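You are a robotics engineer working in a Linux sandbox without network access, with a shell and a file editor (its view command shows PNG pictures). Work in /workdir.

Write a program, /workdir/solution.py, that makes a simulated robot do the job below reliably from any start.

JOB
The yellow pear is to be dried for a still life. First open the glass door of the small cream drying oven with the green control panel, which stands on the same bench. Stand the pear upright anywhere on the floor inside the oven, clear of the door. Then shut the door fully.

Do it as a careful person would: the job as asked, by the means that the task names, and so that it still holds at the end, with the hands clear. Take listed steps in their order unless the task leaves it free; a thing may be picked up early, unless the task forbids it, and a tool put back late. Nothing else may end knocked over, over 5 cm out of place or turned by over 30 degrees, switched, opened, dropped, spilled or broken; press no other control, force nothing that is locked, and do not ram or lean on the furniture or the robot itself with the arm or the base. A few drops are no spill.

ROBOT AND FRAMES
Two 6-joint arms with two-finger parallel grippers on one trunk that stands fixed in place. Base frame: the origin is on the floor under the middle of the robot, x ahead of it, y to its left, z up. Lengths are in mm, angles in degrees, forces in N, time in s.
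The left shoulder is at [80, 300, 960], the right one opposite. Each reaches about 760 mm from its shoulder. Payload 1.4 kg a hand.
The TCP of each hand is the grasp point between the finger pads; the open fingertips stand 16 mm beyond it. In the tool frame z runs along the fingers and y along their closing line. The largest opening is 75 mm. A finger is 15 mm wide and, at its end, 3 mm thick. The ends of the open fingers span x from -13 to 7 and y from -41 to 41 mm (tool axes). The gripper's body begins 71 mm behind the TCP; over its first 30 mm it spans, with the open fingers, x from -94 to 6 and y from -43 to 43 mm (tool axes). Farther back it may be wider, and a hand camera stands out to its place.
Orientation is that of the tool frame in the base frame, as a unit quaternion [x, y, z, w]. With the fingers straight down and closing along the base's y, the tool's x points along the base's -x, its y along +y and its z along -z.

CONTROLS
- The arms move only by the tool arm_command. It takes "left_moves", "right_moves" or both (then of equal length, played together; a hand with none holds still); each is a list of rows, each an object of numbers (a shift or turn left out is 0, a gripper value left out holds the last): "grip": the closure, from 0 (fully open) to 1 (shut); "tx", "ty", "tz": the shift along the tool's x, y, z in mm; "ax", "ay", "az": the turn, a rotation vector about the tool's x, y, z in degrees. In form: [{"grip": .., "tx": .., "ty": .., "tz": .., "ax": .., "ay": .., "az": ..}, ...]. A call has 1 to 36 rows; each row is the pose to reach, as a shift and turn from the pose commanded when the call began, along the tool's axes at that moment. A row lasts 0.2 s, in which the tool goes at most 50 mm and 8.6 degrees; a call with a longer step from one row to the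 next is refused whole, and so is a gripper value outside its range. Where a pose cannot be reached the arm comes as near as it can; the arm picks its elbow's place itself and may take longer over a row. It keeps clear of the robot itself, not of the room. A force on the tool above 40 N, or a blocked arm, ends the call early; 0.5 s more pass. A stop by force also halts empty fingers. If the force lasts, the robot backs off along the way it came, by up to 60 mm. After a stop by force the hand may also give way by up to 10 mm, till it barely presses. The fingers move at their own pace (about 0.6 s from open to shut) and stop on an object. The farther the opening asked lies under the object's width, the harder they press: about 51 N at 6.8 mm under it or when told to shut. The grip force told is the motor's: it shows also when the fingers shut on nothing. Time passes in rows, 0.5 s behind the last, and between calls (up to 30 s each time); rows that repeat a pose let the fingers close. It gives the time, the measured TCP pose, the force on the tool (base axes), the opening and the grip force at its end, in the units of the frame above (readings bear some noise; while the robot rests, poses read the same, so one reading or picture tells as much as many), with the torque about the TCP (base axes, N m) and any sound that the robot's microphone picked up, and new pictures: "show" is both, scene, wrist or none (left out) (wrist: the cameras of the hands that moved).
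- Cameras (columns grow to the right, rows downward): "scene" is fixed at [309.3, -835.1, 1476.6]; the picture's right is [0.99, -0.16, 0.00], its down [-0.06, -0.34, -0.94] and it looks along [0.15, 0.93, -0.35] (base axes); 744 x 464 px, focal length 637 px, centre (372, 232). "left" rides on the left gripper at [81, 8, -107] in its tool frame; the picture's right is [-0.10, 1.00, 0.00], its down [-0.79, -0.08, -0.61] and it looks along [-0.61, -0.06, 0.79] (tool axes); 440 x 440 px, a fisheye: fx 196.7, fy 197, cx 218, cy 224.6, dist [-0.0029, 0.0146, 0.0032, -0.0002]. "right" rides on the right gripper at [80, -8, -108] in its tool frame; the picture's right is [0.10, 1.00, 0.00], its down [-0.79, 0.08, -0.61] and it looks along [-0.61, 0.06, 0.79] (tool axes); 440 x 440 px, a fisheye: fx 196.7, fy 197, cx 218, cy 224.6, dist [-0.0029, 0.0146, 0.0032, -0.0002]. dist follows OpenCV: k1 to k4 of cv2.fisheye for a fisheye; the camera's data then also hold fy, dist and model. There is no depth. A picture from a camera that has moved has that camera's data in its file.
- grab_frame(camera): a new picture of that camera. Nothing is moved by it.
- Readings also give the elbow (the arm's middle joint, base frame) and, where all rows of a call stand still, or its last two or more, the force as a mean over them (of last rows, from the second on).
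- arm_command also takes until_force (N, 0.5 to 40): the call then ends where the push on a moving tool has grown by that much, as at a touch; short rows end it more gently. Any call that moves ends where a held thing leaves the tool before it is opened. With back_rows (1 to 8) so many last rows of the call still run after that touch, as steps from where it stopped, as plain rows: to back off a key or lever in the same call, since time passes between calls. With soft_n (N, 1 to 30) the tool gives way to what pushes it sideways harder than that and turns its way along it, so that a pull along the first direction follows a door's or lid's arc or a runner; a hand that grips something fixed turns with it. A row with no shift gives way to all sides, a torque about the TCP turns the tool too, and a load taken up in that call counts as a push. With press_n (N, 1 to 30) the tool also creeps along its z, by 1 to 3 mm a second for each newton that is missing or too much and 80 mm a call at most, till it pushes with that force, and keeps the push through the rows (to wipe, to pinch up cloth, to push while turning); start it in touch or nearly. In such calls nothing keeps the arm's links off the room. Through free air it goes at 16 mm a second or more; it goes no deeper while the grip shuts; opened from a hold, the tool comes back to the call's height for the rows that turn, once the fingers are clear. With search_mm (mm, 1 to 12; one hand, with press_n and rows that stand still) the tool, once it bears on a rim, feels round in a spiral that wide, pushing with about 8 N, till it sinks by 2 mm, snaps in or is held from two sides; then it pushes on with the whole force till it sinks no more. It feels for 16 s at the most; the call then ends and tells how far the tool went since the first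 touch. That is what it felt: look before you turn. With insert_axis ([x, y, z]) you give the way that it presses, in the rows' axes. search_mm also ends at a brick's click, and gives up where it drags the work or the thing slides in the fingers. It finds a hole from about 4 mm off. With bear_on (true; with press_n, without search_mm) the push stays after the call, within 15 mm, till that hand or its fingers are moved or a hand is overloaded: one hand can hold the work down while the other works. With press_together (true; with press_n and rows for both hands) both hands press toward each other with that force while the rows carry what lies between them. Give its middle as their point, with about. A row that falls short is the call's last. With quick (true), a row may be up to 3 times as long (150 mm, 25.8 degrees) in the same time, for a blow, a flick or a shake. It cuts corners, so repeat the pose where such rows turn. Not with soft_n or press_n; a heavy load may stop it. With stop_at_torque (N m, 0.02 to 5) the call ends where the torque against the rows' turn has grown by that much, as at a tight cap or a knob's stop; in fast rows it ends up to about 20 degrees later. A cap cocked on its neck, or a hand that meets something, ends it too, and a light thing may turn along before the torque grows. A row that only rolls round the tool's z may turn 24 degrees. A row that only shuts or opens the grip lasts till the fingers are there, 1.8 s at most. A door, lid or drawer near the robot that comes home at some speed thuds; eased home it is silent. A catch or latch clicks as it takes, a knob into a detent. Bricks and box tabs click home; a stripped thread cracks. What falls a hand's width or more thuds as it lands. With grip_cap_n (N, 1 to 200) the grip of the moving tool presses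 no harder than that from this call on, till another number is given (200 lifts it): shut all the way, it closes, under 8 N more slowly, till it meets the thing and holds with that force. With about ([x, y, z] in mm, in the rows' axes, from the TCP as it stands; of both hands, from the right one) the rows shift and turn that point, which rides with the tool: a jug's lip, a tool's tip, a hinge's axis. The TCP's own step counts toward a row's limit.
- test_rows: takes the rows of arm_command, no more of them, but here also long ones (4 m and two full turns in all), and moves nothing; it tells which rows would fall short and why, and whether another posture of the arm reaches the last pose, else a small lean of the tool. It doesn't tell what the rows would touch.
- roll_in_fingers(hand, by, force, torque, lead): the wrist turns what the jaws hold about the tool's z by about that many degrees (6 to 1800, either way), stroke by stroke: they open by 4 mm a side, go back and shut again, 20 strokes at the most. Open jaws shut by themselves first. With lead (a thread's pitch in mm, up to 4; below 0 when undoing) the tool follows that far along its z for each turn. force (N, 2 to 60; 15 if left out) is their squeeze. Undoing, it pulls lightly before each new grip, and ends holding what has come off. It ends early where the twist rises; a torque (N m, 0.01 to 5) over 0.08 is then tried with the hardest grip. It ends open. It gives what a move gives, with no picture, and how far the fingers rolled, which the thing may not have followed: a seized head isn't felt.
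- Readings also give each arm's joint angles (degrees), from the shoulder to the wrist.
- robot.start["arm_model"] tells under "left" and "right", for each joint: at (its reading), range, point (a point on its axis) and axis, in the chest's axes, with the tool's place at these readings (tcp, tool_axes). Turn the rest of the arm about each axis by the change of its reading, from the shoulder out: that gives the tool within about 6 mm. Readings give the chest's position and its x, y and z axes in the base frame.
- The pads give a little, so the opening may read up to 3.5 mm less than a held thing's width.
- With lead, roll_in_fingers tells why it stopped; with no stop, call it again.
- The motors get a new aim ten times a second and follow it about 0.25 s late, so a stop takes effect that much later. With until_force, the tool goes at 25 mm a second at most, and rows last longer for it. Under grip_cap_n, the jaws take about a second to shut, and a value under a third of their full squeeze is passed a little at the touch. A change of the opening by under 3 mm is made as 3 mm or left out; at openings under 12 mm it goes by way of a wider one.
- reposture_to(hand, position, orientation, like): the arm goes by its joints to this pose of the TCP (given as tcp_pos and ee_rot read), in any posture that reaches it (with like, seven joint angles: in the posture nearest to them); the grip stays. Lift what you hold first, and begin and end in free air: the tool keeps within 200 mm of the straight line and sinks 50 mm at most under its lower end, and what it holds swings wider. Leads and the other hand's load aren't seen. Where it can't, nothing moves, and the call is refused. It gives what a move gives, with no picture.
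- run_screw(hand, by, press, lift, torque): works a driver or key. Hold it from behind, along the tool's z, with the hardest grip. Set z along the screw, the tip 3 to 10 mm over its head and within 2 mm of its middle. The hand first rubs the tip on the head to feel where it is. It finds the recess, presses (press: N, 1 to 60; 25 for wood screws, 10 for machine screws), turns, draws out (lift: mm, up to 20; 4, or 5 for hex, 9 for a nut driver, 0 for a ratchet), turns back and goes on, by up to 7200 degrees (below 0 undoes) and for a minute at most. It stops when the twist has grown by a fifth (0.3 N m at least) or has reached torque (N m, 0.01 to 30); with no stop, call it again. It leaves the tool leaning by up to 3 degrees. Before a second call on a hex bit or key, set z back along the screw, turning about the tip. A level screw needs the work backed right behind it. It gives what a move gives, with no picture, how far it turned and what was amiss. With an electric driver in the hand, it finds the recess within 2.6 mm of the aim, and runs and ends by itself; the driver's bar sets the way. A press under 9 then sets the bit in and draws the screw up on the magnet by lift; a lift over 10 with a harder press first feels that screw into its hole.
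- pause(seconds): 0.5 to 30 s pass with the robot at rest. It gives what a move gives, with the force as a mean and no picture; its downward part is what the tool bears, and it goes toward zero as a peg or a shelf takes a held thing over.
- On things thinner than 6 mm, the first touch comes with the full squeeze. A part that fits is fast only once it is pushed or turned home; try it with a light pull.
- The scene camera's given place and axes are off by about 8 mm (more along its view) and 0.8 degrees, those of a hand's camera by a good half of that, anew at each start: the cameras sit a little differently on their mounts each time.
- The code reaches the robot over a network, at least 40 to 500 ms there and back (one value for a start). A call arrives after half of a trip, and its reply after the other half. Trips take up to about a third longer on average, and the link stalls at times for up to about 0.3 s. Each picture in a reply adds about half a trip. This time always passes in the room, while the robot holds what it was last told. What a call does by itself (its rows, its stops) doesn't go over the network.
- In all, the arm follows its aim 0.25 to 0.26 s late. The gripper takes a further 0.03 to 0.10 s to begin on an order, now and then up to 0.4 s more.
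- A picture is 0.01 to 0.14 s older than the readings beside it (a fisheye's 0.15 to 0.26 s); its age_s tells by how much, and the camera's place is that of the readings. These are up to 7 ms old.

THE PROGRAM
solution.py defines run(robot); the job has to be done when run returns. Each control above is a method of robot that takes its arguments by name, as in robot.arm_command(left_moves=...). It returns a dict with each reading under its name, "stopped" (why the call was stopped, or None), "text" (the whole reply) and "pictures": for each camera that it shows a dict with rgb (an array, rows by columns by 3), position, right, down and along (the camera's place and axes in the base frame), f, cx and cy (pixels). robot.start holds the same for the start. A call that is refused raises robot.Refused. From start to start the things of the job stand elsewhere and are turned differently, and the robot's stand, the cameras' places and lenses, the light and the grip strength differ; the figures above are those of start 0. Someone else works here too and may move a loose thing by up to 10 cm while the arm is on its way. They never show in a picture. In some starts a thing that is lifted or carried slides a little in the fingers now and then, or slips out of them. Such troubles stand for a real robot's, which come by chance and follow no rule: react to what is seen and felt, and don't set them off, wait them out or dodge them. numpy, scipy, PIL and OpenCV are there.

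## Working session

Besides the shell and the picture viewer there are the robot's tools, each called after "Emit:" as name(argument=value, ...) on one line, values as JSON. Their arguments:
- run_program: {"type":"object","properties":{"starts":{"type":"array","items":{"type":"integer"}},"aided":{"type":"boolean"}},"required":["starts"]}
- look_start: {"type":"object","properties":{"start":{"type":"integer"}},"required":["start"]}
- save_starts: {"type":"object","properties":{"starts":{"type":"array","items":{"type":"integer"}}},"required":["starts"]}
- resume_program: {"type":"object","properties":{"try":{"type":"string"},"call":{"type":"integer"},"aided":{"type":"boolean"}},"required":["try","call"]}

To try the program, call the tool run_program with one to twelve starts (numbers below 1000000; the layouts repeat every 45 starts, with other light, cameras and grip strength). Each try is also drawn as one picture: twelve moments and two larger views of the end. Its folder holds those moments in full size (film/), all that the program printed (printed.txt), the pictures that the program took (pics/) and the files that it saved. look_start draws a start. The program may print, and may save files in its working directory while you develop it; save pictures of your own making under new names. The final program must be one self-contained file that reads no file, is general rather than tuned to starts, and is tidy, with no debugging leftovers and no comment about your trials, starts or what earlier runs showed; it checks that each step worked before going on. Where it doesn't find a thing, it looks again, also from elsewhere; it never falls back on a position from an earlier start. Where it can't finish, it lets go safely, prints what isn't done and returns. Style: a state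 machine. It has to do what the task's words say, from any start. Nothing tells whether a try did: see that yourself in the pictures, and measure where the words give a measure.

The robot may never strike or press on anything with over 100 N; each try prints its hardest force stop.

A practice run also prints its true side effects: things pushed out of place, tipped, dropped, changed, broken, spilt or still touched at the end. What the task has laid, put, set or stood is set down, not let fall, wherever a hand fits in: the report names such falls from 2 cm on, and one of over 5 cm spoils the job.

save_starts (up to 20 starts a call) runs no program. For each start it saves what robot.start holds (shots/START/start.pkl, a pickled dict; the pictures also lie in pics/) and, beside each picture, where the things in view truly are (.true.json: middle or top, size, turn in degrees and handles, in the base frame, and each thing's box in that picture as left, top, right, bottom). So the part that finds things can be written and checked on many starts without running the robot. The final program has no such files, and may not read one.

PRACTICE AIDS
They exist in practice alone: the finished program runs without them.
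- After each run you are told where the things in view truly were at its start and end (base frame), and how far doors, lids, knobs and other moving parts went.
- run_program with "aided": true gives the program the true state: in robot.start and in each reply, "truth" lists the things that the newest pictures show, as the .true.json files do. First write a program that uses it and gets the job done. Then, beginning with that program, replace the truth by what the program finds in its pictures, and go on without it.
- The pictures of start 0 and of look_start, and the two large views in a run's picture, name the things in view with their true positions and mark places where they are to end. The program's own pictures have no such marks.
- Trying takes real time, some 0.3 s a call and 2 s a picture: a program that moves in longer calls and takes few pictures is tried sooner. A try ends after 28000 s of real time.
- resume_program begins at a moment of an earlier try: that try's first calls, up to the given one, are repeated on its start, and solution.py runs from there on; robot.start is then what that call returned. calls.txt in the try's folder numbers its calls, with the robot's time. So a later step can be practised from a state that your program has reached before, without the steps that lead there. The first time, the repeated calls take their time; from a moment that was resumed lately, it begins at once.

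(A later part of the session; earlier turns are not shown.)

Emit:
run_program(starts=[83,84,85,86,87,88,89])

```text
start 83: the program ran to its end; ended at 262 s after 80 calls; force stops 0; side effects: none; picture: runs/028_start83/film.png
truly, at the start (base frame, mm): drying cabinet door middle [690.0, 114.0, 1050.0], turned to 0.0 degrees (shut 0.0, open 115.0); pear middle [504.0, 16.0, 928.0], turned -140.0 degrees; hare transfer film middle [451.0, -325.0, 880.0], turned -90.0 degrees; bird film negative middle [456.0, 285.0, 880.0], turned -91.0 degrees; cream coaster blank middle [456.0, -210.0, 882.0], turned -90.0 degrees; boat transfer film middle [451.0, -435.0, 880.0], turned -90.0 degrees; cyanotype sheet middle [461.0, 460.0, 880.0], turned -90.0 degrees; white coaster blank middle [478.0, -548.0, 882.0], turned 0.0 degrees; plate bench left drawer middle [609.0, -158.0, 760.0], slid to 0.0 (shut 0.0, open 360.0); orange polymer plate middle [461.0, 640.0, 881.0], turned -88.0 degrees; heat press die middle [656.0, -450.0, 964.0], slid to 0.0 (shut 0.0, open 24.0); heat press power switch middle [576.0, -588.0, 920.0], turned to 0.0 degrees (shut 0.0, open 90.0); screen squeegee middle [458.0, -670.0, 891.0], turned -90.0 degrees; plate bench far left drawer middle [609.0, 527.0, 760.0], slid to 0.0 (shut 0.0, open 360.0); exposure unit start button middle [626.0, 550.0, 975.0], slid to -0.0 (shut 0.0, open 4.0); heat press middle [689.0, -492.0, 990.0], turned -90.0 degrees
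truly, at the end (base frame, mm): drying cabinet door middle [690.0, 114.0, 1050.0], turned to 0.0 degrees (shut 0.0, open 115.0); pear middle [770.0, 131.0, 979.0], turned -136.0 degrees; drying cabinet floor top [830.0, 120.0, 930.0], turned -90.0 degrees; cream coaster blank middle [456.0, -210.0, 882.0], turned -90.0 degrees; bird film negative middle [456.0, 285.0, 880.0], turned -91.0 degrees; hare transfer film middle [451.0, -325.0, 880.0], turned -90.0 degrees; boat transfer film middle [451.0, -435.0, 880.0], turned -90.0 degrees; cyanotype sheet middle [461.0, 460.0, 880.0], turned -90.0 degrees; heat press lever middle [593.0, -450.0, 1194.0], turned to -0.0 degrees (shut 0.0, open 42.0)
truly, parts that move: drying cabinet door turns from 0 (shut) to 115 (open) degrees: 0 at the start, 0 to 102.6 on the way, 0 at the end; plate bench left drawer slides from 0 (shut) to 360 (open) mm: 0 at the start, 0 to 0 on the way, 0 at the end; heat press die slides from 0 (shut) to 24 (open) mm: 0 at the start, 0 to 0 on the way, 0 at the end; heat press power switch turns from 0 (shut) to 90 (open) degrees: 0 at the start, 0 to 0 on the way, 0 at the end; plate bench far left drawer slides from 0 (shut) to 360 (open) mm: 0 at the start, 0 to 0 on the way, 0 at the end; exposure unit start button slides from 0 (shut) to 4 (open) mm: -0 at the start, -0 to -0 on the way, -0 at the end; drying cabinet power switch turns from 0 (shut) to 90 (open) degrees: 0 at the start, 0 to 0 on the way, 0 at the end; heat press lever turns from 0 (shut) to 42 (open) degrees: -0 at the start, -0 to -0 on the way, -0 at the end
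Setback in take_pear: the pear is elsewhere than it was seen before
Done: the pear stands in the oven and the door is shut.

start 84: the program ran to its end; ended at 305 s after 106 calls; force stops 0; side effects: none; picture: runs/028_start84/film.png
truly, at the start (base frame, mm): drying cabinet door middle [690.0, 114.0, 1050.0], turned to 0.0 degrees (shut 0.0, open 115.0); pear middle [527.0, -98.0, 928.0], turned -39.0 degrees; hare transfer film middle [451.0, -325.0, 880.0], turned -90.0 degrees; bird film negative middle [456.0, 285.0, 880.0], turned -91.0 degrees; cream coaster blank middle [456.0, -210.0, 882.0], turned -90.0 degrees; boat transfer film middle [451.0, -435.0, 880.0], turned -90.0 degrees; cyanotype sheet middle [461.0, 460.0, 880.0], turned -90.0 degrees; white coaster blank middle [478.0, -548.0, 882.0], turned 0.0 degrees; plate bench left drawer middle [609.0, -158.0, 760.0], slid to 0.0 (shut 0.0, open 360.0); orange polymer plate middle [461.0, 640.0, 881.0], turned -88.0 degrees; heat press die middle [656.0, -450.0, 964.0], slid to 0.0 (shut 0.0, open 24.0); heat press power switch middle [576.0, -588.0, 920.0], turned to 0.0 degrees (shut 0.0, open 90.0); plate bench far left drawer middle [609.0, 527.0, 760.0], slid to 0.0 (shut 0.0, open 360.0); screen squeegee middle [458.0, -670.0, 891.0], turned -90.0 degrees; exposure unit start button middle [626.0, 550.0, 975.0], slid to -0.0 (shut 0.0, open 4.0); heat press middle [689.0, -492.0, 990.0], turned -90.0 degrees
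truly, at the end (base frame, mm): drying cabinet door middle [690.0, 114.0, 1050.0], turned to 0.0 degrees (shut 0.0, open 115.0); pear middle [770.0, 152.0, 979.0], turned -15.0 degrees; drying cabinet floor top [830.0, 120.0, 930.0], turned -90.0 degrees; cream coaster blank middle [456.0, -210.0, 882.0], turned -90.0 degrees; bird film negative middle [456.0, 285.0, 880.0], turned -91.0 degrees; hare transfer film middle [451.0, -325.0, 880.0], turned -90.0 degrees; boat transfer film middle [451.0, -435.0, 880.0], turned -90.0 degrees; cyanotype sheet middle [461.0, 460.0, 880.0], turned -90.0 degrees; heat press lever middle [593.0, -450.0, 1194.0], turned to -0.0 degrees (shut 0.0, open 42.0)
truly, parts that move: drying cabinet door turns from 0 (shut) to 115 (open) degrees: 0 at the start, 0 to 103 on the way, 0 at the end; plate bench left drawer slides from 0 (shut) to 360 (open) mm: 0 at the start, 0 to 0 on the way, 0 at the end; heat press die slides from 0 (shut) to 24 (open) mm: 0 at the start, 0 to 0 on the way, 0 at the end; heat press power switch turns from 0 (shut) to 90 (open) degrees: 0 at the start, 0 to 0 on the way, 0 at the end; plate bench far left drawer slides from 0 (shut) to 360 (open) mm: 0 at the start, 0 to 0 on the way, 0 at the end; exposure unit start button slides from 0 (shut) to 4 (open) mm: -0 at the start, -0 to -0 on the way, -0 at the end; drying cabinet power switch turns from 0 (shut) to 90 (open) degrees: 0 at the start, 0 to 0 on the way, 0 at the end; heat press lever turns from 0 (shut) to 42 (open) degrees: -0 at the start, -0 to -0 on the way, -0 at the end
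Setback in take_pear: the pear is elsewhere than it was seen before
Done: the pear stands in the oven and the door is shut.

start 85: the program ran to its end; ended at 361 s after 144 calls; force stops 0; side effects: none; picture: runs/028_start85/film.png
truly, at the start (base frame, mm): drying cabinet door middle [690.0, 114.0, 1050.0], turned to 0.0 degrees (shut 0.0, open 115.0); pear middle [506.0, -53.0, 928.0], turned -12.0 degrees; hare transfer film middle [451.0, -325.0, 880.0], turned -90.0 degrees; bird film negative middle [456.0, 285.0, 880.0], turned -91.0 degrees; cream coaster blank middle [456.0, -210.0, 882.0], turned -90.0 degrees; boat transfer film middle [451.0, -435.0, 880.0], turned -90.0 degrees; cyanotype sheet middle [461.0, 460.0, 880.0], turned -90.0 degrees; white coaster blank middle [478.0, -548.0, 882.0], turned 0.0 degrees; plate bench left drawer middle [609.0, -158.0, 760.0], slid to 0.0 (shut 0.0, open 360.0); orange polymer plate middle [461.0, 640.0, 881.0], turned -88.0 degrees; heat press die middle [656.0, -450.0, 964.0], slid to 0.0 (shut 0.0, open 24.0); heat press power switch middle [576.0, -588.0, 920.0], turned to 0.0 degrees (shut 0.0, open 90.0); screen squeegee middle [458.0, -670.0, 891.0], turned -90.0 degrees; plate bench far left drawer middle [609.0, 527.0, 760.0], slid to 0.0 (shut 0.0, open 360.0); exposure unit start button middle [626.0, 550.0, 975.0], slid to -0.0 (shut 0.0, open 4.0); heat press middle [689.0, -492.0, 990.0], turned -90.0 degrees
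truly, at the end (base frame, mm): drying cabinet door middle [690.0, 114.0, 1050.0], turned to 0.0 degrees (shut 0.0, open 115.0); pear middle [752.0, 177.0, 979.0], turned -8.0 degrees; drying cabinet floor top [830.0, 120.0, 930.0], turned -90.0 degrees; cream coaster blank middle [456.0, -210.0, 882.0], turned -90.0 degrees; bird film negative middle [456.0, 285.0, 880.0], turned -91.0 degrees; hare transfer film middle [451.0, -325.0, 880.0], turned -90.0 degrees; boat transfer film middle [451.0, -435.0, 880.0], turned -90.0 degrees; cyanotype sheet middle [461.0, 460.0, 880.0], turned -90.0 degrees; heat press lever middle [593.0, -450.0, 1194.0], turned to -0.0 degrees (shut 0.0, open 42.0)
truly, parts that move: drying cabinet door turns from 0 (shut) to 115 (open) degrees: 0 at the start, 0 to 108.4 on the way, 0 at the end; plate bench left drawer slides from 0 (shut) to 360 (open) mm: 0 at the start, 0 to 0 on the way, 0 at the end; heat press die slides from 0 (shut) to 24 (open) mm: 0 at the start, 0 to 0 on the way, 0 at the end; heat press power switch turns from 0 (shut) to 90 (open) degrees: 0 at the start, 0 to 0 on the way, 0 at the end; plate bench far left drawer slides from 0 (shut) to 360 (open) mm: 0 at the start, 0 to 0 on the way, 0 at the end; exposure unit start button slides from 0 (shut) to 4 (open) mm: -0 at the start, -0 to -0 on the way, -0 at the end; drying cabinet power switch turns from 0 (shut) to 90 (open) degrees: 0 at the start, 0 to 0 on the way, 0 at the end; heat press lever turns from 0 (shut) to 42 (open) degrees: -0 at the start, -0 to -0 on the way, -0 at the end
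Setback in set_pear_down: the right arm was stopped in row 7 (right hand): the held thing left the tool; the commanded pose is now the measured one
Setback in take_pear: the pear is elsewhere than it was seen before
Done: the pear stands in the oven and the door is shut.

start 86: the program ran to its end; ended at 308 s after 102 calls; force stops 0; side effects: none; picture: runs/028_start86/film.png
truly, at the start (base frame, mm): drying cabinet door middle [690.0, 114.0, 1050.0], turned to 0.0 degrees (shut 0.0, open 115.0); pear middle [455.0, 57.0, 928.0], turned -132.0 degrees; hare transfer film middle [451.0, -325.0, 880.0], turned -90.0 degrees; bird film negative middle [456.0, 285.0, 880.0], turned -91.0 degrees; cream coaster blank middle [456.0, -210.0, 882.0], turned -90.0 degrees; boat transfer film middle [451.0, -435.0, 880.0], turned -90.0 degrees; cyanotype sheet middle [461.0, 460.0, 880.0], turned -90.0 degrees; white coaster blank middle [478.0, -548.0, 882.0], turned 0.0 degrees; plate bench left drawer middle [609.0, -158.0, 760.0], slid to 0.0 (shut 0.0, open 360.0); orange polymer plate middle [461.0, 640.0, 881.0], turned -88.0 degrees; heat press die middle [656.0, -450.0, 964.0], slid to 0.0 (shut 0.0, open 24.0); heat press power switch middle [576.0, -588.0, 920.0], turned to 0.0 degrees (shut 0.0, open 90.0); screen squeegee middle [458.0, -670.0, 891.0], turned -90.0 degrees; plate bench far left drawer middle [609.0, 527.0, 760.0], slid to 0.0 (shut 0.0, open 360.0); exposure unit start button middle [626.0, 550.0, 975.0], slid to -0.0 (shut 0.0, open 4.0); heat press middle [689.0, -492.0, 990.0], turned -90.0 degrees
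truly, at the end (base frame, mm): drying cabinet door middle [690.0, 114.0, 1050.0], turned to 0.0 degrees (shut 0.0, open 115.0); pear middle [763.0, 133.0, 979.0], turned -119.0 degrees; drying cabinet floor top [830.0, 120.0, 930.0], turned -90.0 degrees; cream coaster blank middle [456.0, -210.0, 882.0], turned -90.0 degrees; bird film negative middle [456.0, 285.0, 880.0], turned -91.0 degrees; hare transfer film middle [451.0, -325.0, 880.0], turned -90.0 degrees; boat transfer film middle [451.0, -435.0, 880.0], turned -90.0 degrees; cyanotype sheet middle [461.0, 460.0, 880.0], turned -90.0 degrees; heat press lever middle [593.0, -450.0, 1194.0], turned to -0.0 degrees (shut 0.0, open 42.0)
truly, parts that move: drying cabinet door turns from 0 (shut) to 115 (open) degrees: 0 at the start, 0 to 104 on the way, 0 at the end; plate bench left drawer slides from 0 (shut) to 360 (open) mm: 0 at the start, 0 to 0 on the way, 0 at the end; heat press die slides from 0 (shut) to 24 (open) mm: 0 at the start, 0 to 0 on the way, 0 at the end; heat press power switch turns from 0 (shut) to 90 (open) degrees: 0 at the start, 0 to 0 on the way, 0 at the end; plate bench far left drawer slides from 0 (shut) to 360 (open) mm: 0 at the start, 0 to 0 on the way, 0 at the end; exposure unit start button slides from 0 (shut) to 4 (open) mm: -0 at the start, -0 to -0 on the way, -0 at the end; drying cabinet power switch turns from 0 (shut) to 90 (open) degrees: 0 at the start, 0 to 0 on the way, 0 at the end; heat press lever turns from 0 (shut) to 42 (open) degrees: -0 at the start, -0 to -0 on the way, -0 at the end
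Setback in take_pear: the pear is elsewhere than it was seen before
Setback in set_pear_down: the right arm was stopped in row 7 (right hand): the held thing left the tool; the commanded pose is now the measured one
Done: the pear stands in the oven and the door is shut.

start 87: the program ran to its end; ended at 307 s after 103 calls; force stops 0; side effects: none; picture: runs/028_start87/film.png
truly, at the start (base frame, mm): drying cabinet door middle [690.0, 114.0, 1050.0], turned to 0.0 degrees (shut 0.0, open 115.0); pear middle [487.0, 2.0, 928.0], turned -162.0 degrees; hare transfer film middle [451.0, -325.0, 880.0], turned -90.0 degrees; bird film negative middle [456.0, 285.0, 880.0], turned -91.0 degrees; cream coaster blank middle [456.0, -210.0, 882.0], turned -90.0 degrees; boat transfer film middle [451.0, -435.0, 880.0], turned -90.0 degrees; cyanotype sheet middle [461.0, 460.0, 880.0], turned -90.0 degrees; white coaster blank middle [478.0, -548.0, 882.0], turned 0.0 degrees; plate bench left drawer middle [609.0, -158.0, 760.0], slid to 0.0 (shut 0.0, open 360.0); orange polymer plate middle [461.0, 640.0, 881.0], turned -88.0 degrees; heat press die middle [656.0, -450.0, 964.0], slid to 0.0 (shut 0.0, open 24.0); heat press power switch middle [576.0, -588.0, 920.0], turned to 0.0 degrees (shut 0.0, open 90.0); screen squeegee middle [458.0, -670.0, 891.0], turned -90.0 degrees; plate bench far left drawer middle [609.0, 527.0, 760.0], slid to 0.0 (shut 0.0, open 360.0); exposure unit start button middle [626.0, 550.0, 975.0], slid to -0.0 (shut 0.0, open 4.0); heat press middle [689.0, -492.0, 990.0], turned -90.0 degrees
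truly, at the end (base frame, mm): drying cabinet door middle [690.0, 114.0, 1050.0], turned to 0.0 degrees (shut 0.0, open 115.0); pear middle [767.0, 110.0, 979.0], turned -147.0 degrees; cream coaster blank middle [456.0, -210.0, 882.0], turned -90.0 degrees; hare transfer film middle [451.0, -325.0, 880.0], turned -90.0 degrees; boat transfer film middle [451.0, -435.0, 880.0], turned -90.0 degrees; drying cabinet power switch middle [685.0, -85.0, 980.0], turned to 0.0 degrees (shut 0.0, open 90.0); bird film negative middle [456.0, 285.0, 880.0], turned -91.0 degrees; heat press lever middle [593.0, -450.0, 1194.0], turned to -0.0 degrees (shut 0.0, open 42.0)
truly, parts that move: drying cabinet door turns from 0 (shut) to 115 (open) degrees: 0 at the start, 0 to 102.9 on the way, 0 at the end; plate bench left drawer slides from 0 (shut) to 360 (open) mm: 0 at the start, 0 to 0 on the way, 0 at the end; heat press die slides from 0 (shut) to 24 (open) mm: 0 at the start, 0 to 0 on the way, 0 at the end; heat press power switch turns from 0 (shut) to 90 (open) degrees: 0 at the start, 0 to 0 on the way, 0 at the end; plate bench far left drawer slides from 0 (shut) to 360 (open) mm: 0 at the start, 0 to 0 on the way, 0 at the end; exposure unit start button slides from 0 (shut) to 4 (open) mm: -0 at the start, -0 to -0 on the way, -0 at the end; drying cabinet power switch turns from 0 (shut) to 90 (open) degrees: 0 at the start, 0 to 0 on the way, 0 at the end; heat press lever turns from 0 (shut) to 42 (open) degrees: -0 at the start, -0 to -0 on the way, -0 at the end
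Setback in survey: the left arm was stopped in row 32 (left hand): the arm was blocked; the commanded pose is now the measured one
Done: the pear stands in the oven and the door is shut.

start 88: the program ran to its end; ended at 354 s after 130 calls; force stops 1, the hardest at 40 N; side effects: none; picture: runs/028_start88/film.png
truly, at the start (base frame, mm): drying cabinet door middle [690.0, 114.0, 1050.0], turned to 0.0 degrees (shut 0.0, open 115.0); pear middle [500.0, -16.0, 928.0], turned -34.0 degrees; hare transfer film middle [451.0, -325.0, 880.0], turned -90.0 degrees; bird film negative middle [456.0, 285.0, 880.0], turned -91.0 degrees; cream coaster blank middle [456.0, -210.0, 882.0], turned -90.0 degrees; boat transfer film middle [451.0, -435.0, 880.0], turned -90.0 degrees; cyanotype sheet middle [461.0, 460.0, 880.0], turned -90.0 degrees; white coaster blank middle [478.0, -548.0, 882.0], turned 0.0 degrees; plate bench left drawer middle [609.0, -158.0, 760.0], slid to 0.0 (shut 0.0, open 360.0); orange polymer plate middle [461.0, 640.0, 881.0], turned -88.0 degrees; heat press die middle [656.0, -450.0, 964.0], slid to 0.0 (shut 0.0, open 24.0); plate bench far left drawer middle [609.0, 527.0, 760.0], slid to 0.0 (shut 0.0, open 360.0); heat press power switch middle [576.0, -588.0, 920.0], turned to 0.0 degrees (shut 0.0, open 90.0); screen squeegee middle [458.0, -670.0, 891.0], turned -90.0 degrees; exposure unit start button middle [626.0, 550.0, 975.0], slid to -0.0 (shut 0.0, open 4.0); heat press middle [689.0, -492.0, 990.0], turned -90.0 degrees
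truly, at the end (base frame, mm): drying cabinet door middle [690.0, 114.0, 1050.0], turned to 0.0 degrees (shut 0.0, open 115.0); pear middle [780.0, 114.0, 979.0], turned -9.0 degrees; bird film negative middle [456.0, 285.0, 880.0], turned -91.0 degrees; cream coaster blank middle [456.0, -210.0, 882.0], turned -90.0 degrees; hare transfer film middle [451.0, -325.0, 880.0], turned -90.0 degrees; boat transfer film middle [451.0, -435.0, 880.0], turned -90.0 degrees; cyanotype sheet middle [461.0, 460.0, 880.0], turned -90.0 degrees; heat press lever middle [593.0, -450.0, 1194.0], turned to -0.0 degrees (shut 0.0, open 42.0)
truly, parts that move: drying cabinet door turns from 0 (shut) to 115 (open) degrees: 0 at the start, 0 to 104.8 on the way, 0 at the end; plate bench left drawer slides from 0 (shut) to 360 (open) mm: 0 at the start, 0 to 0 on the way, 0 at the end; heat press die slides from 0 (shut) to 24 (open) mm: 0 at the start, 0 to 0 on the way, 0 at the end; plate bench far left drawer slides from 0 (shut) to 360 (open) mm: 0 at the start, 0 to 0 on the way, 0 at the end; heat press power switch turns from 0 (shut) to 90 (open) degrees: 0 at the start, 0 to 0 on the way, 0 at the end; exposure unit start button slides from 0 (shut) to 4 (open) mm: -0 at the start, -0 to -0 on the way, -0 at the end; drying cabinet power switch turns from 0 (shut) to 90 (open) degrees: 0 at the start, 0 to 0 on the way, 0 at the end; heat press lever turns from 0 (shut) to 42 (open) degrees: -0 at the start, -0 to -0 on the way, -0 at the end
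Setback in take_pear: the pear is elsewhere than it was seen before
Done: the pear stands in the oven and the door is shut.

start 89: the program ran to its end; ended at 265 s after 99 calls; force stops 0; side effects: none; picture: runs/028_start89/film.png
truly, at the start (base frame, mm): drying cabinet door middle [690.0, 114.0, 1050.0], turned to 0.0 degrees (shut 0.0, open 115.0); pear middle [453.0, 26.0, 928.0], turned 120.0 degrees; hare transfer film middle [451.0, -325.0, 880.0], turned -90.0 degrees; bird film negative middle [456.0, 285.0, 880.0], turned -91.0 degrees; cream coaster blank middle [456.0, -210.0, 882.0], turned -90.0 degrees; boat transfer film middle [451.0, -435.0, 880.0], turned -90.0 degrees; cyanotype sheet middle [461.0, 460.0, 880.0], turned -90.0 degrees; white coaster blank middle [478.0, -548.0, 882.0], turned 0.0 degrees; plate bench left drawer middle [609.0, -158.0, 760.0], slid to 0.0 (shut 0.0, open 360.0); orange polymer plate middle [461.0, 640.0, 881.0], turned -88.0 degrees; heat press die middle [656.0, -450.0, 964.0], slid to 0.0 (shut 0.0, open 24.0); heat press power switch middle [576.0, -588.0, 920.0], turned to 0.0 degrees (shut 0.0, open 90.0); plate bench far left drawer middle [609.0, 527.0, 760.0], slid to 0.0 (shut 0.0, open 360.0); screen squeegee middle [458.0, -670.0, 891.0], turned -90.0 degrees; exposure unit start button middle [626.0, 550.0, 975.0], slid to -0.0 (shut 0.0, open 4.0); heat press middle [689.0, -492.0, 990.0], turned -90.0 degrees
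truly, at the end (base frame, mm): drying cabinet door middle [690.0, 114.0, 1050.0], turned to 0.0 degrees (shut 0.0, open 115.0); pear middle [775.0, 133.0, 979.0], turned 115.0 degrees; drying cabinet floor top [830.0, 120.0, 930.0], turned -90.0 degrees; cream coaster blank middle [456.0, -210.0, 882.0], turned -90.0 degrees; bird film negative middle [456.0, 285.0, 880.0], turned -91.0 degrees; hare transfer film middle [451.0, -325.0, 880.0], turned -90.0 degrees; boat transfer film middle [451.0, -435.0, 880.0], turned -90.0 degrees; cyanotype sheet middle [461.0, 460.0, 880.0], turned -90.0 degrees; heat press lever middle [593.0, -450.0, 1194.0], turned to -0.0 degrees (shut 0.0, open 42.0)
truly, parts that move: drying cabinet door turns from 0 (shut) to 115 (open) degrees: 0 at the start, 0 to 102.6 on the way, 0 at the end; plate bench left drawer slides from 0 (shut) to 360 (open) mm: 0 at the start, 0 to 0 on the way, 0 at the end; heat press die slides from 0 (shut) to 24 (open) mm: 0 at the start, 0 to 0 on the way, 0 at the end; heat press power switch turns from 0 (shut) to 90 (open) degrees: 0 at the start, 0 to 0 on the way, 0 at the end; plate bench far left drawer slides from 0 (shut) to 360 (open) mm: 0 at the start, 0 to 0 on the way, 0 at the end; exposure unit start button slides from 0 (shut) to 4 (open) mm: -0 at the start, -0 to -0 on the way, -0 at the end; drying cabinet power switch turns from 0 (shut) to 90 (open) degrees: 0 at the start, 0 to 0 on the way, 0 at the end; heat press lever turns from 0 (shut) to 42 (open) degrees: -0 at the start, -0 to -0 on the way, -0 at the end
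Done: the pear stands in the oven and the door is shut.
```

```bash
cd /workdir; ls; ls runs | tail -20; cat runs/028_start87/printed.txt; echo; cat runs/028_start87/calls.txt | head -60
```

```text
dev
pics
runs
shots
solution.py
src
src_bak_2156
src_bak_final_a
start0
026_start70
026_start71
026_start72
026_start73
026_start74
026_start75
027_start76
027_start77
027_start78
027_start79
027_start80
027_start81
027_start82
028_start83
028_start84
028_start85
028_start86
028_start87
028_start88
028_start89
Setback in survey: the left arm was stopped in row 32 (left hand): the arm was blocked; the commanded pose is now the measured one
Done: the pear stands in the oven and the door is shut.

1 4.5 s arm_command
2 5.4 s reposture_to
3 9.8 s arm_command
4 10.8 s reposture_to
5 12.0 s arm_command
6 13.3 s arm_command
7 24.0 s arm_command
8 24.9 s reposture_to
9 27.5 s arm_command
10 28.5 s reposture_to
11 29.6 s arm_command
12 31.2 s arm_command
13 38.1 s arm_command
14 42.2 s arm_command
15 43.4 s arm_command
16 46.0 s arm_command
17 47.2 s arm_command
18 49.6 s arm_command
19 51.1 s arm_command
20 54.5 s arm_command
21 56.8 s arm_command
22 60.0 s arm_command
23 61.2 s arm_command
24 64.4 s arm_command
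25 65.6 s arm_command
26 68.3 s arm_command
27 70.5 s arm_command
28 73.0 s arm_command
29 74.9 s arm_command
30 77.6 s arm_command
31 79.4 s arm_command
32 83.5 s arm_command
33 84.7 s arm_command
34 89.2 s arm_command
35 90.2 s reposture_to
36 91.3 s arm_command
37 92.8 s arm_command
38 100.4 s arm_command
39 106.2 s arm_command
40 107.4 s arm_command
41 110.5 s arm_command
42 112.4 s arm_command
43 113.6 s arm_command
44 118.0 s arm_command
45 125.1 s arm_command
46 132.3 s arm_command
47 134.0 s arm_command
48 135.8 s arm_command
49 141.9 s arm_command
50 147.1 s arm_command
51 148.0 s reposture_to
52 149.2 s arm_command
53 150.7 s arm_command
54 154.2 s arm_command
55 158.7 s arm_command
56 159.8 s arm_command
57 162.4 s arm_command
58 163.6 s arm_command
59 165.9 s arm_command
60 169.3 s arm_command
```

```bash
cd /workdir; cat runs/028_start88/printed.txt; echo; cat runs/028_start88/calls.txt | cut -c1-220; ls runs/028_start88 runs/028_start88/pics runs/028_start88/film
```

```text
Setback in take_pear: the pear is elsewhere than it was seen before
Done: the pear stands in the oven and the door is shut.

1 4.4 s arm_command
2 5.3 s reposture_to
3 9.5 s arm_command
4 10.4 s reposture_to
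5 11.5 s arm_command
6 12.6 s arm_command
7 23.2 s arm_command
8 24.1 s reposture_to
9 26.5 s arm_command
10 27.4 s reposture_to
11 28.5 s arm_command
12 29.8 s arm_command
13 36.6 s arm_command
14 40.5 s arm_command
15 41.6 s arm_command
16 44.2 s arm_command
17 45.3 s arm_command
18 47.5 s arm_command
19 51.0 s arm_command
20 53.0 s arm_command
21 55.9 s arm_command
22 57.0 s arm_command
23 59.9 s arm_command
24 60.9 s arm_command
25 63.4 s arm_command
26 64.8 s arm_command
27 66.5 s arm_command
28 68.8 s arm_command
29 70.5 s arm_command
30 72.1 s arm_command
31 73.8 s arm_command
32 77.7 s arm_command
33 78.7 s arm_command
34 83.2 s arm_command
35 84.1 s reposture_to
36 85.1 s arm_command
37 86.5 s arm_command
38 93.9 s arm_command
39 99.4 s arm_command
40 100.4 s arm_command
41 103.2 s arm_command
42 104.9 s arm_command
43 106.0 s arm_command
44 110.2 s arm_command
45 117.5 s arm_command
46 124.8 s arm_command
47 126.4 s arm_command
48 128.1 s arm_command
49 132.6 s arm_command
50 137.8 s arm_command
51 138.7 s reposture_to
52 139.7 s arm_command
53 141.1 s arm_command
54 144.7 s arm_command
55 149.6 s arm_command
56 150.7 s arm_command
57 154.7 s arm_command
58 159.1 s arm_command
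59 160.0 s reposture_to
60 161.1 s arm_command
61 162.4 s arm_command
62 167.2 s arm_command
63 171.8 s arm_command
64 172.9 s arm_command
65 175.3 s arm_command
66 176.5 s arm_command
67 178.7 s arm_command
68 182.2 s arm_command
69 184.2 s arm_command
70 187.1 s arm_command
71 188.2 s arm_command
72 191.7 s arm_command
73 192.7 s arm_command
74 195.2 s arm_command
75 196.7 s arm_command
76 198.3 s arm_command
77 200.6 s arm_command
78 202.3 s arm_command
79 204.2 s arm_command
80 205.8 s arm_command
81 209.5 s arm_command
82 210.6 s arm_command
83 215.6 s arm_command
84 216.6 s reposture_to
85 217.7 s arm_command
86 219.0 s arm_command
87 222.3 s arm_command
88 227.2 s arm_command
89 228.3 s arm_command
90 230.5 s arm_command
91 233.8 s arm_command
92 235.9 s arm_command
93 238.7 s arm_command
94 239.9 s arm_command
95 245.5 s arm_command
96 246.5 s arm_command
97 252.4 s arm_command
98 253.5 s arm_command
99 255.6 s arm_command
100 257.4 s arm_command
101 260.1 s arm_command
102 262.0 s arm_command
103 263.8 s arm_command
104 265.5 s arm_command
105 270.4 s arm_command
106 271.4 s arm_command
107 278.1 s arm_command
108 278.9 s reposture_to
109 280.0 s arm_command
110 281.4 s arm_command
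111 286.3 s arm_command
112 291.5 s arm_command
113 292.6 s arm_command
114 295.6 s arm_command
115 297.3 s arm_command
116 303.4 s arm_command
117 309.4 s arm_command
118 315.6 s arm_command
119 321.0 s arm_command
120 327.7 s arm_command
121 333.2 s arm_command
122 335.7 s arm_command
123 336.6 s reposture_to
124 338.1 s arm_command
125 339.7 s arm_command
126 343.6 s arm_command
127 350.4 s arm_command
128 351.3 s reposture_to
129 352.4 s arm_command
130 353.8 s arm_command
runs/028_start88:
calls.txt
film
film.png
pics
printed.txt
solution.py

runs/028_start88/film:
00_0s.png
01_23s.png
02_44s.png
03_69s.png
04_94s.png
05_117s.png
06_140s.png
07_172s.png
08_204s.png
09_253s.png
10_303s.png
11_354s.png

runs/028_start88/pics:
000_left.json
000_left.png
000_right.json
000_right.png
000_scene.json
000_scene.png
007_left.json
007_left.png
008_right.json
008_right.png
014_left.json
014_left.png
016_right.json
016_right.png
020_right.json
020_right.png
023_right.json
023_right.png
029_right.json
029_right.png
032_right.json
032_right.png
044_right.json
044_right.png
048_left.json
048_left.png
049_right.json
049_right.png
054_left.json
054_left.png
058_right.json
058_right.png
070_left.json
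070_left.png
072_right.json
072_right.png
076_left.json
076_left.png
081_left.json
081_left.png
082_right.json
082_right.png
086_left.json
086_left.png
088_left.json
088_left.png
094_left.json
094_left.png
096_left.json
096_left.png
107_left.json
107_left.png
111_left.json
111_left.png
112_right.json
112_right.png
116_left.json
116_left.png
121_left.json
121_left.png
124_left.json
124_left.png
126_left.json
126_left.png
136_left.json
136_left.png
139_left.json
139_left.png
140_right.json
140_right.png
144_left.json
144_left.png
163_left.json
163_left.png
164_right.json
164_right.png
```

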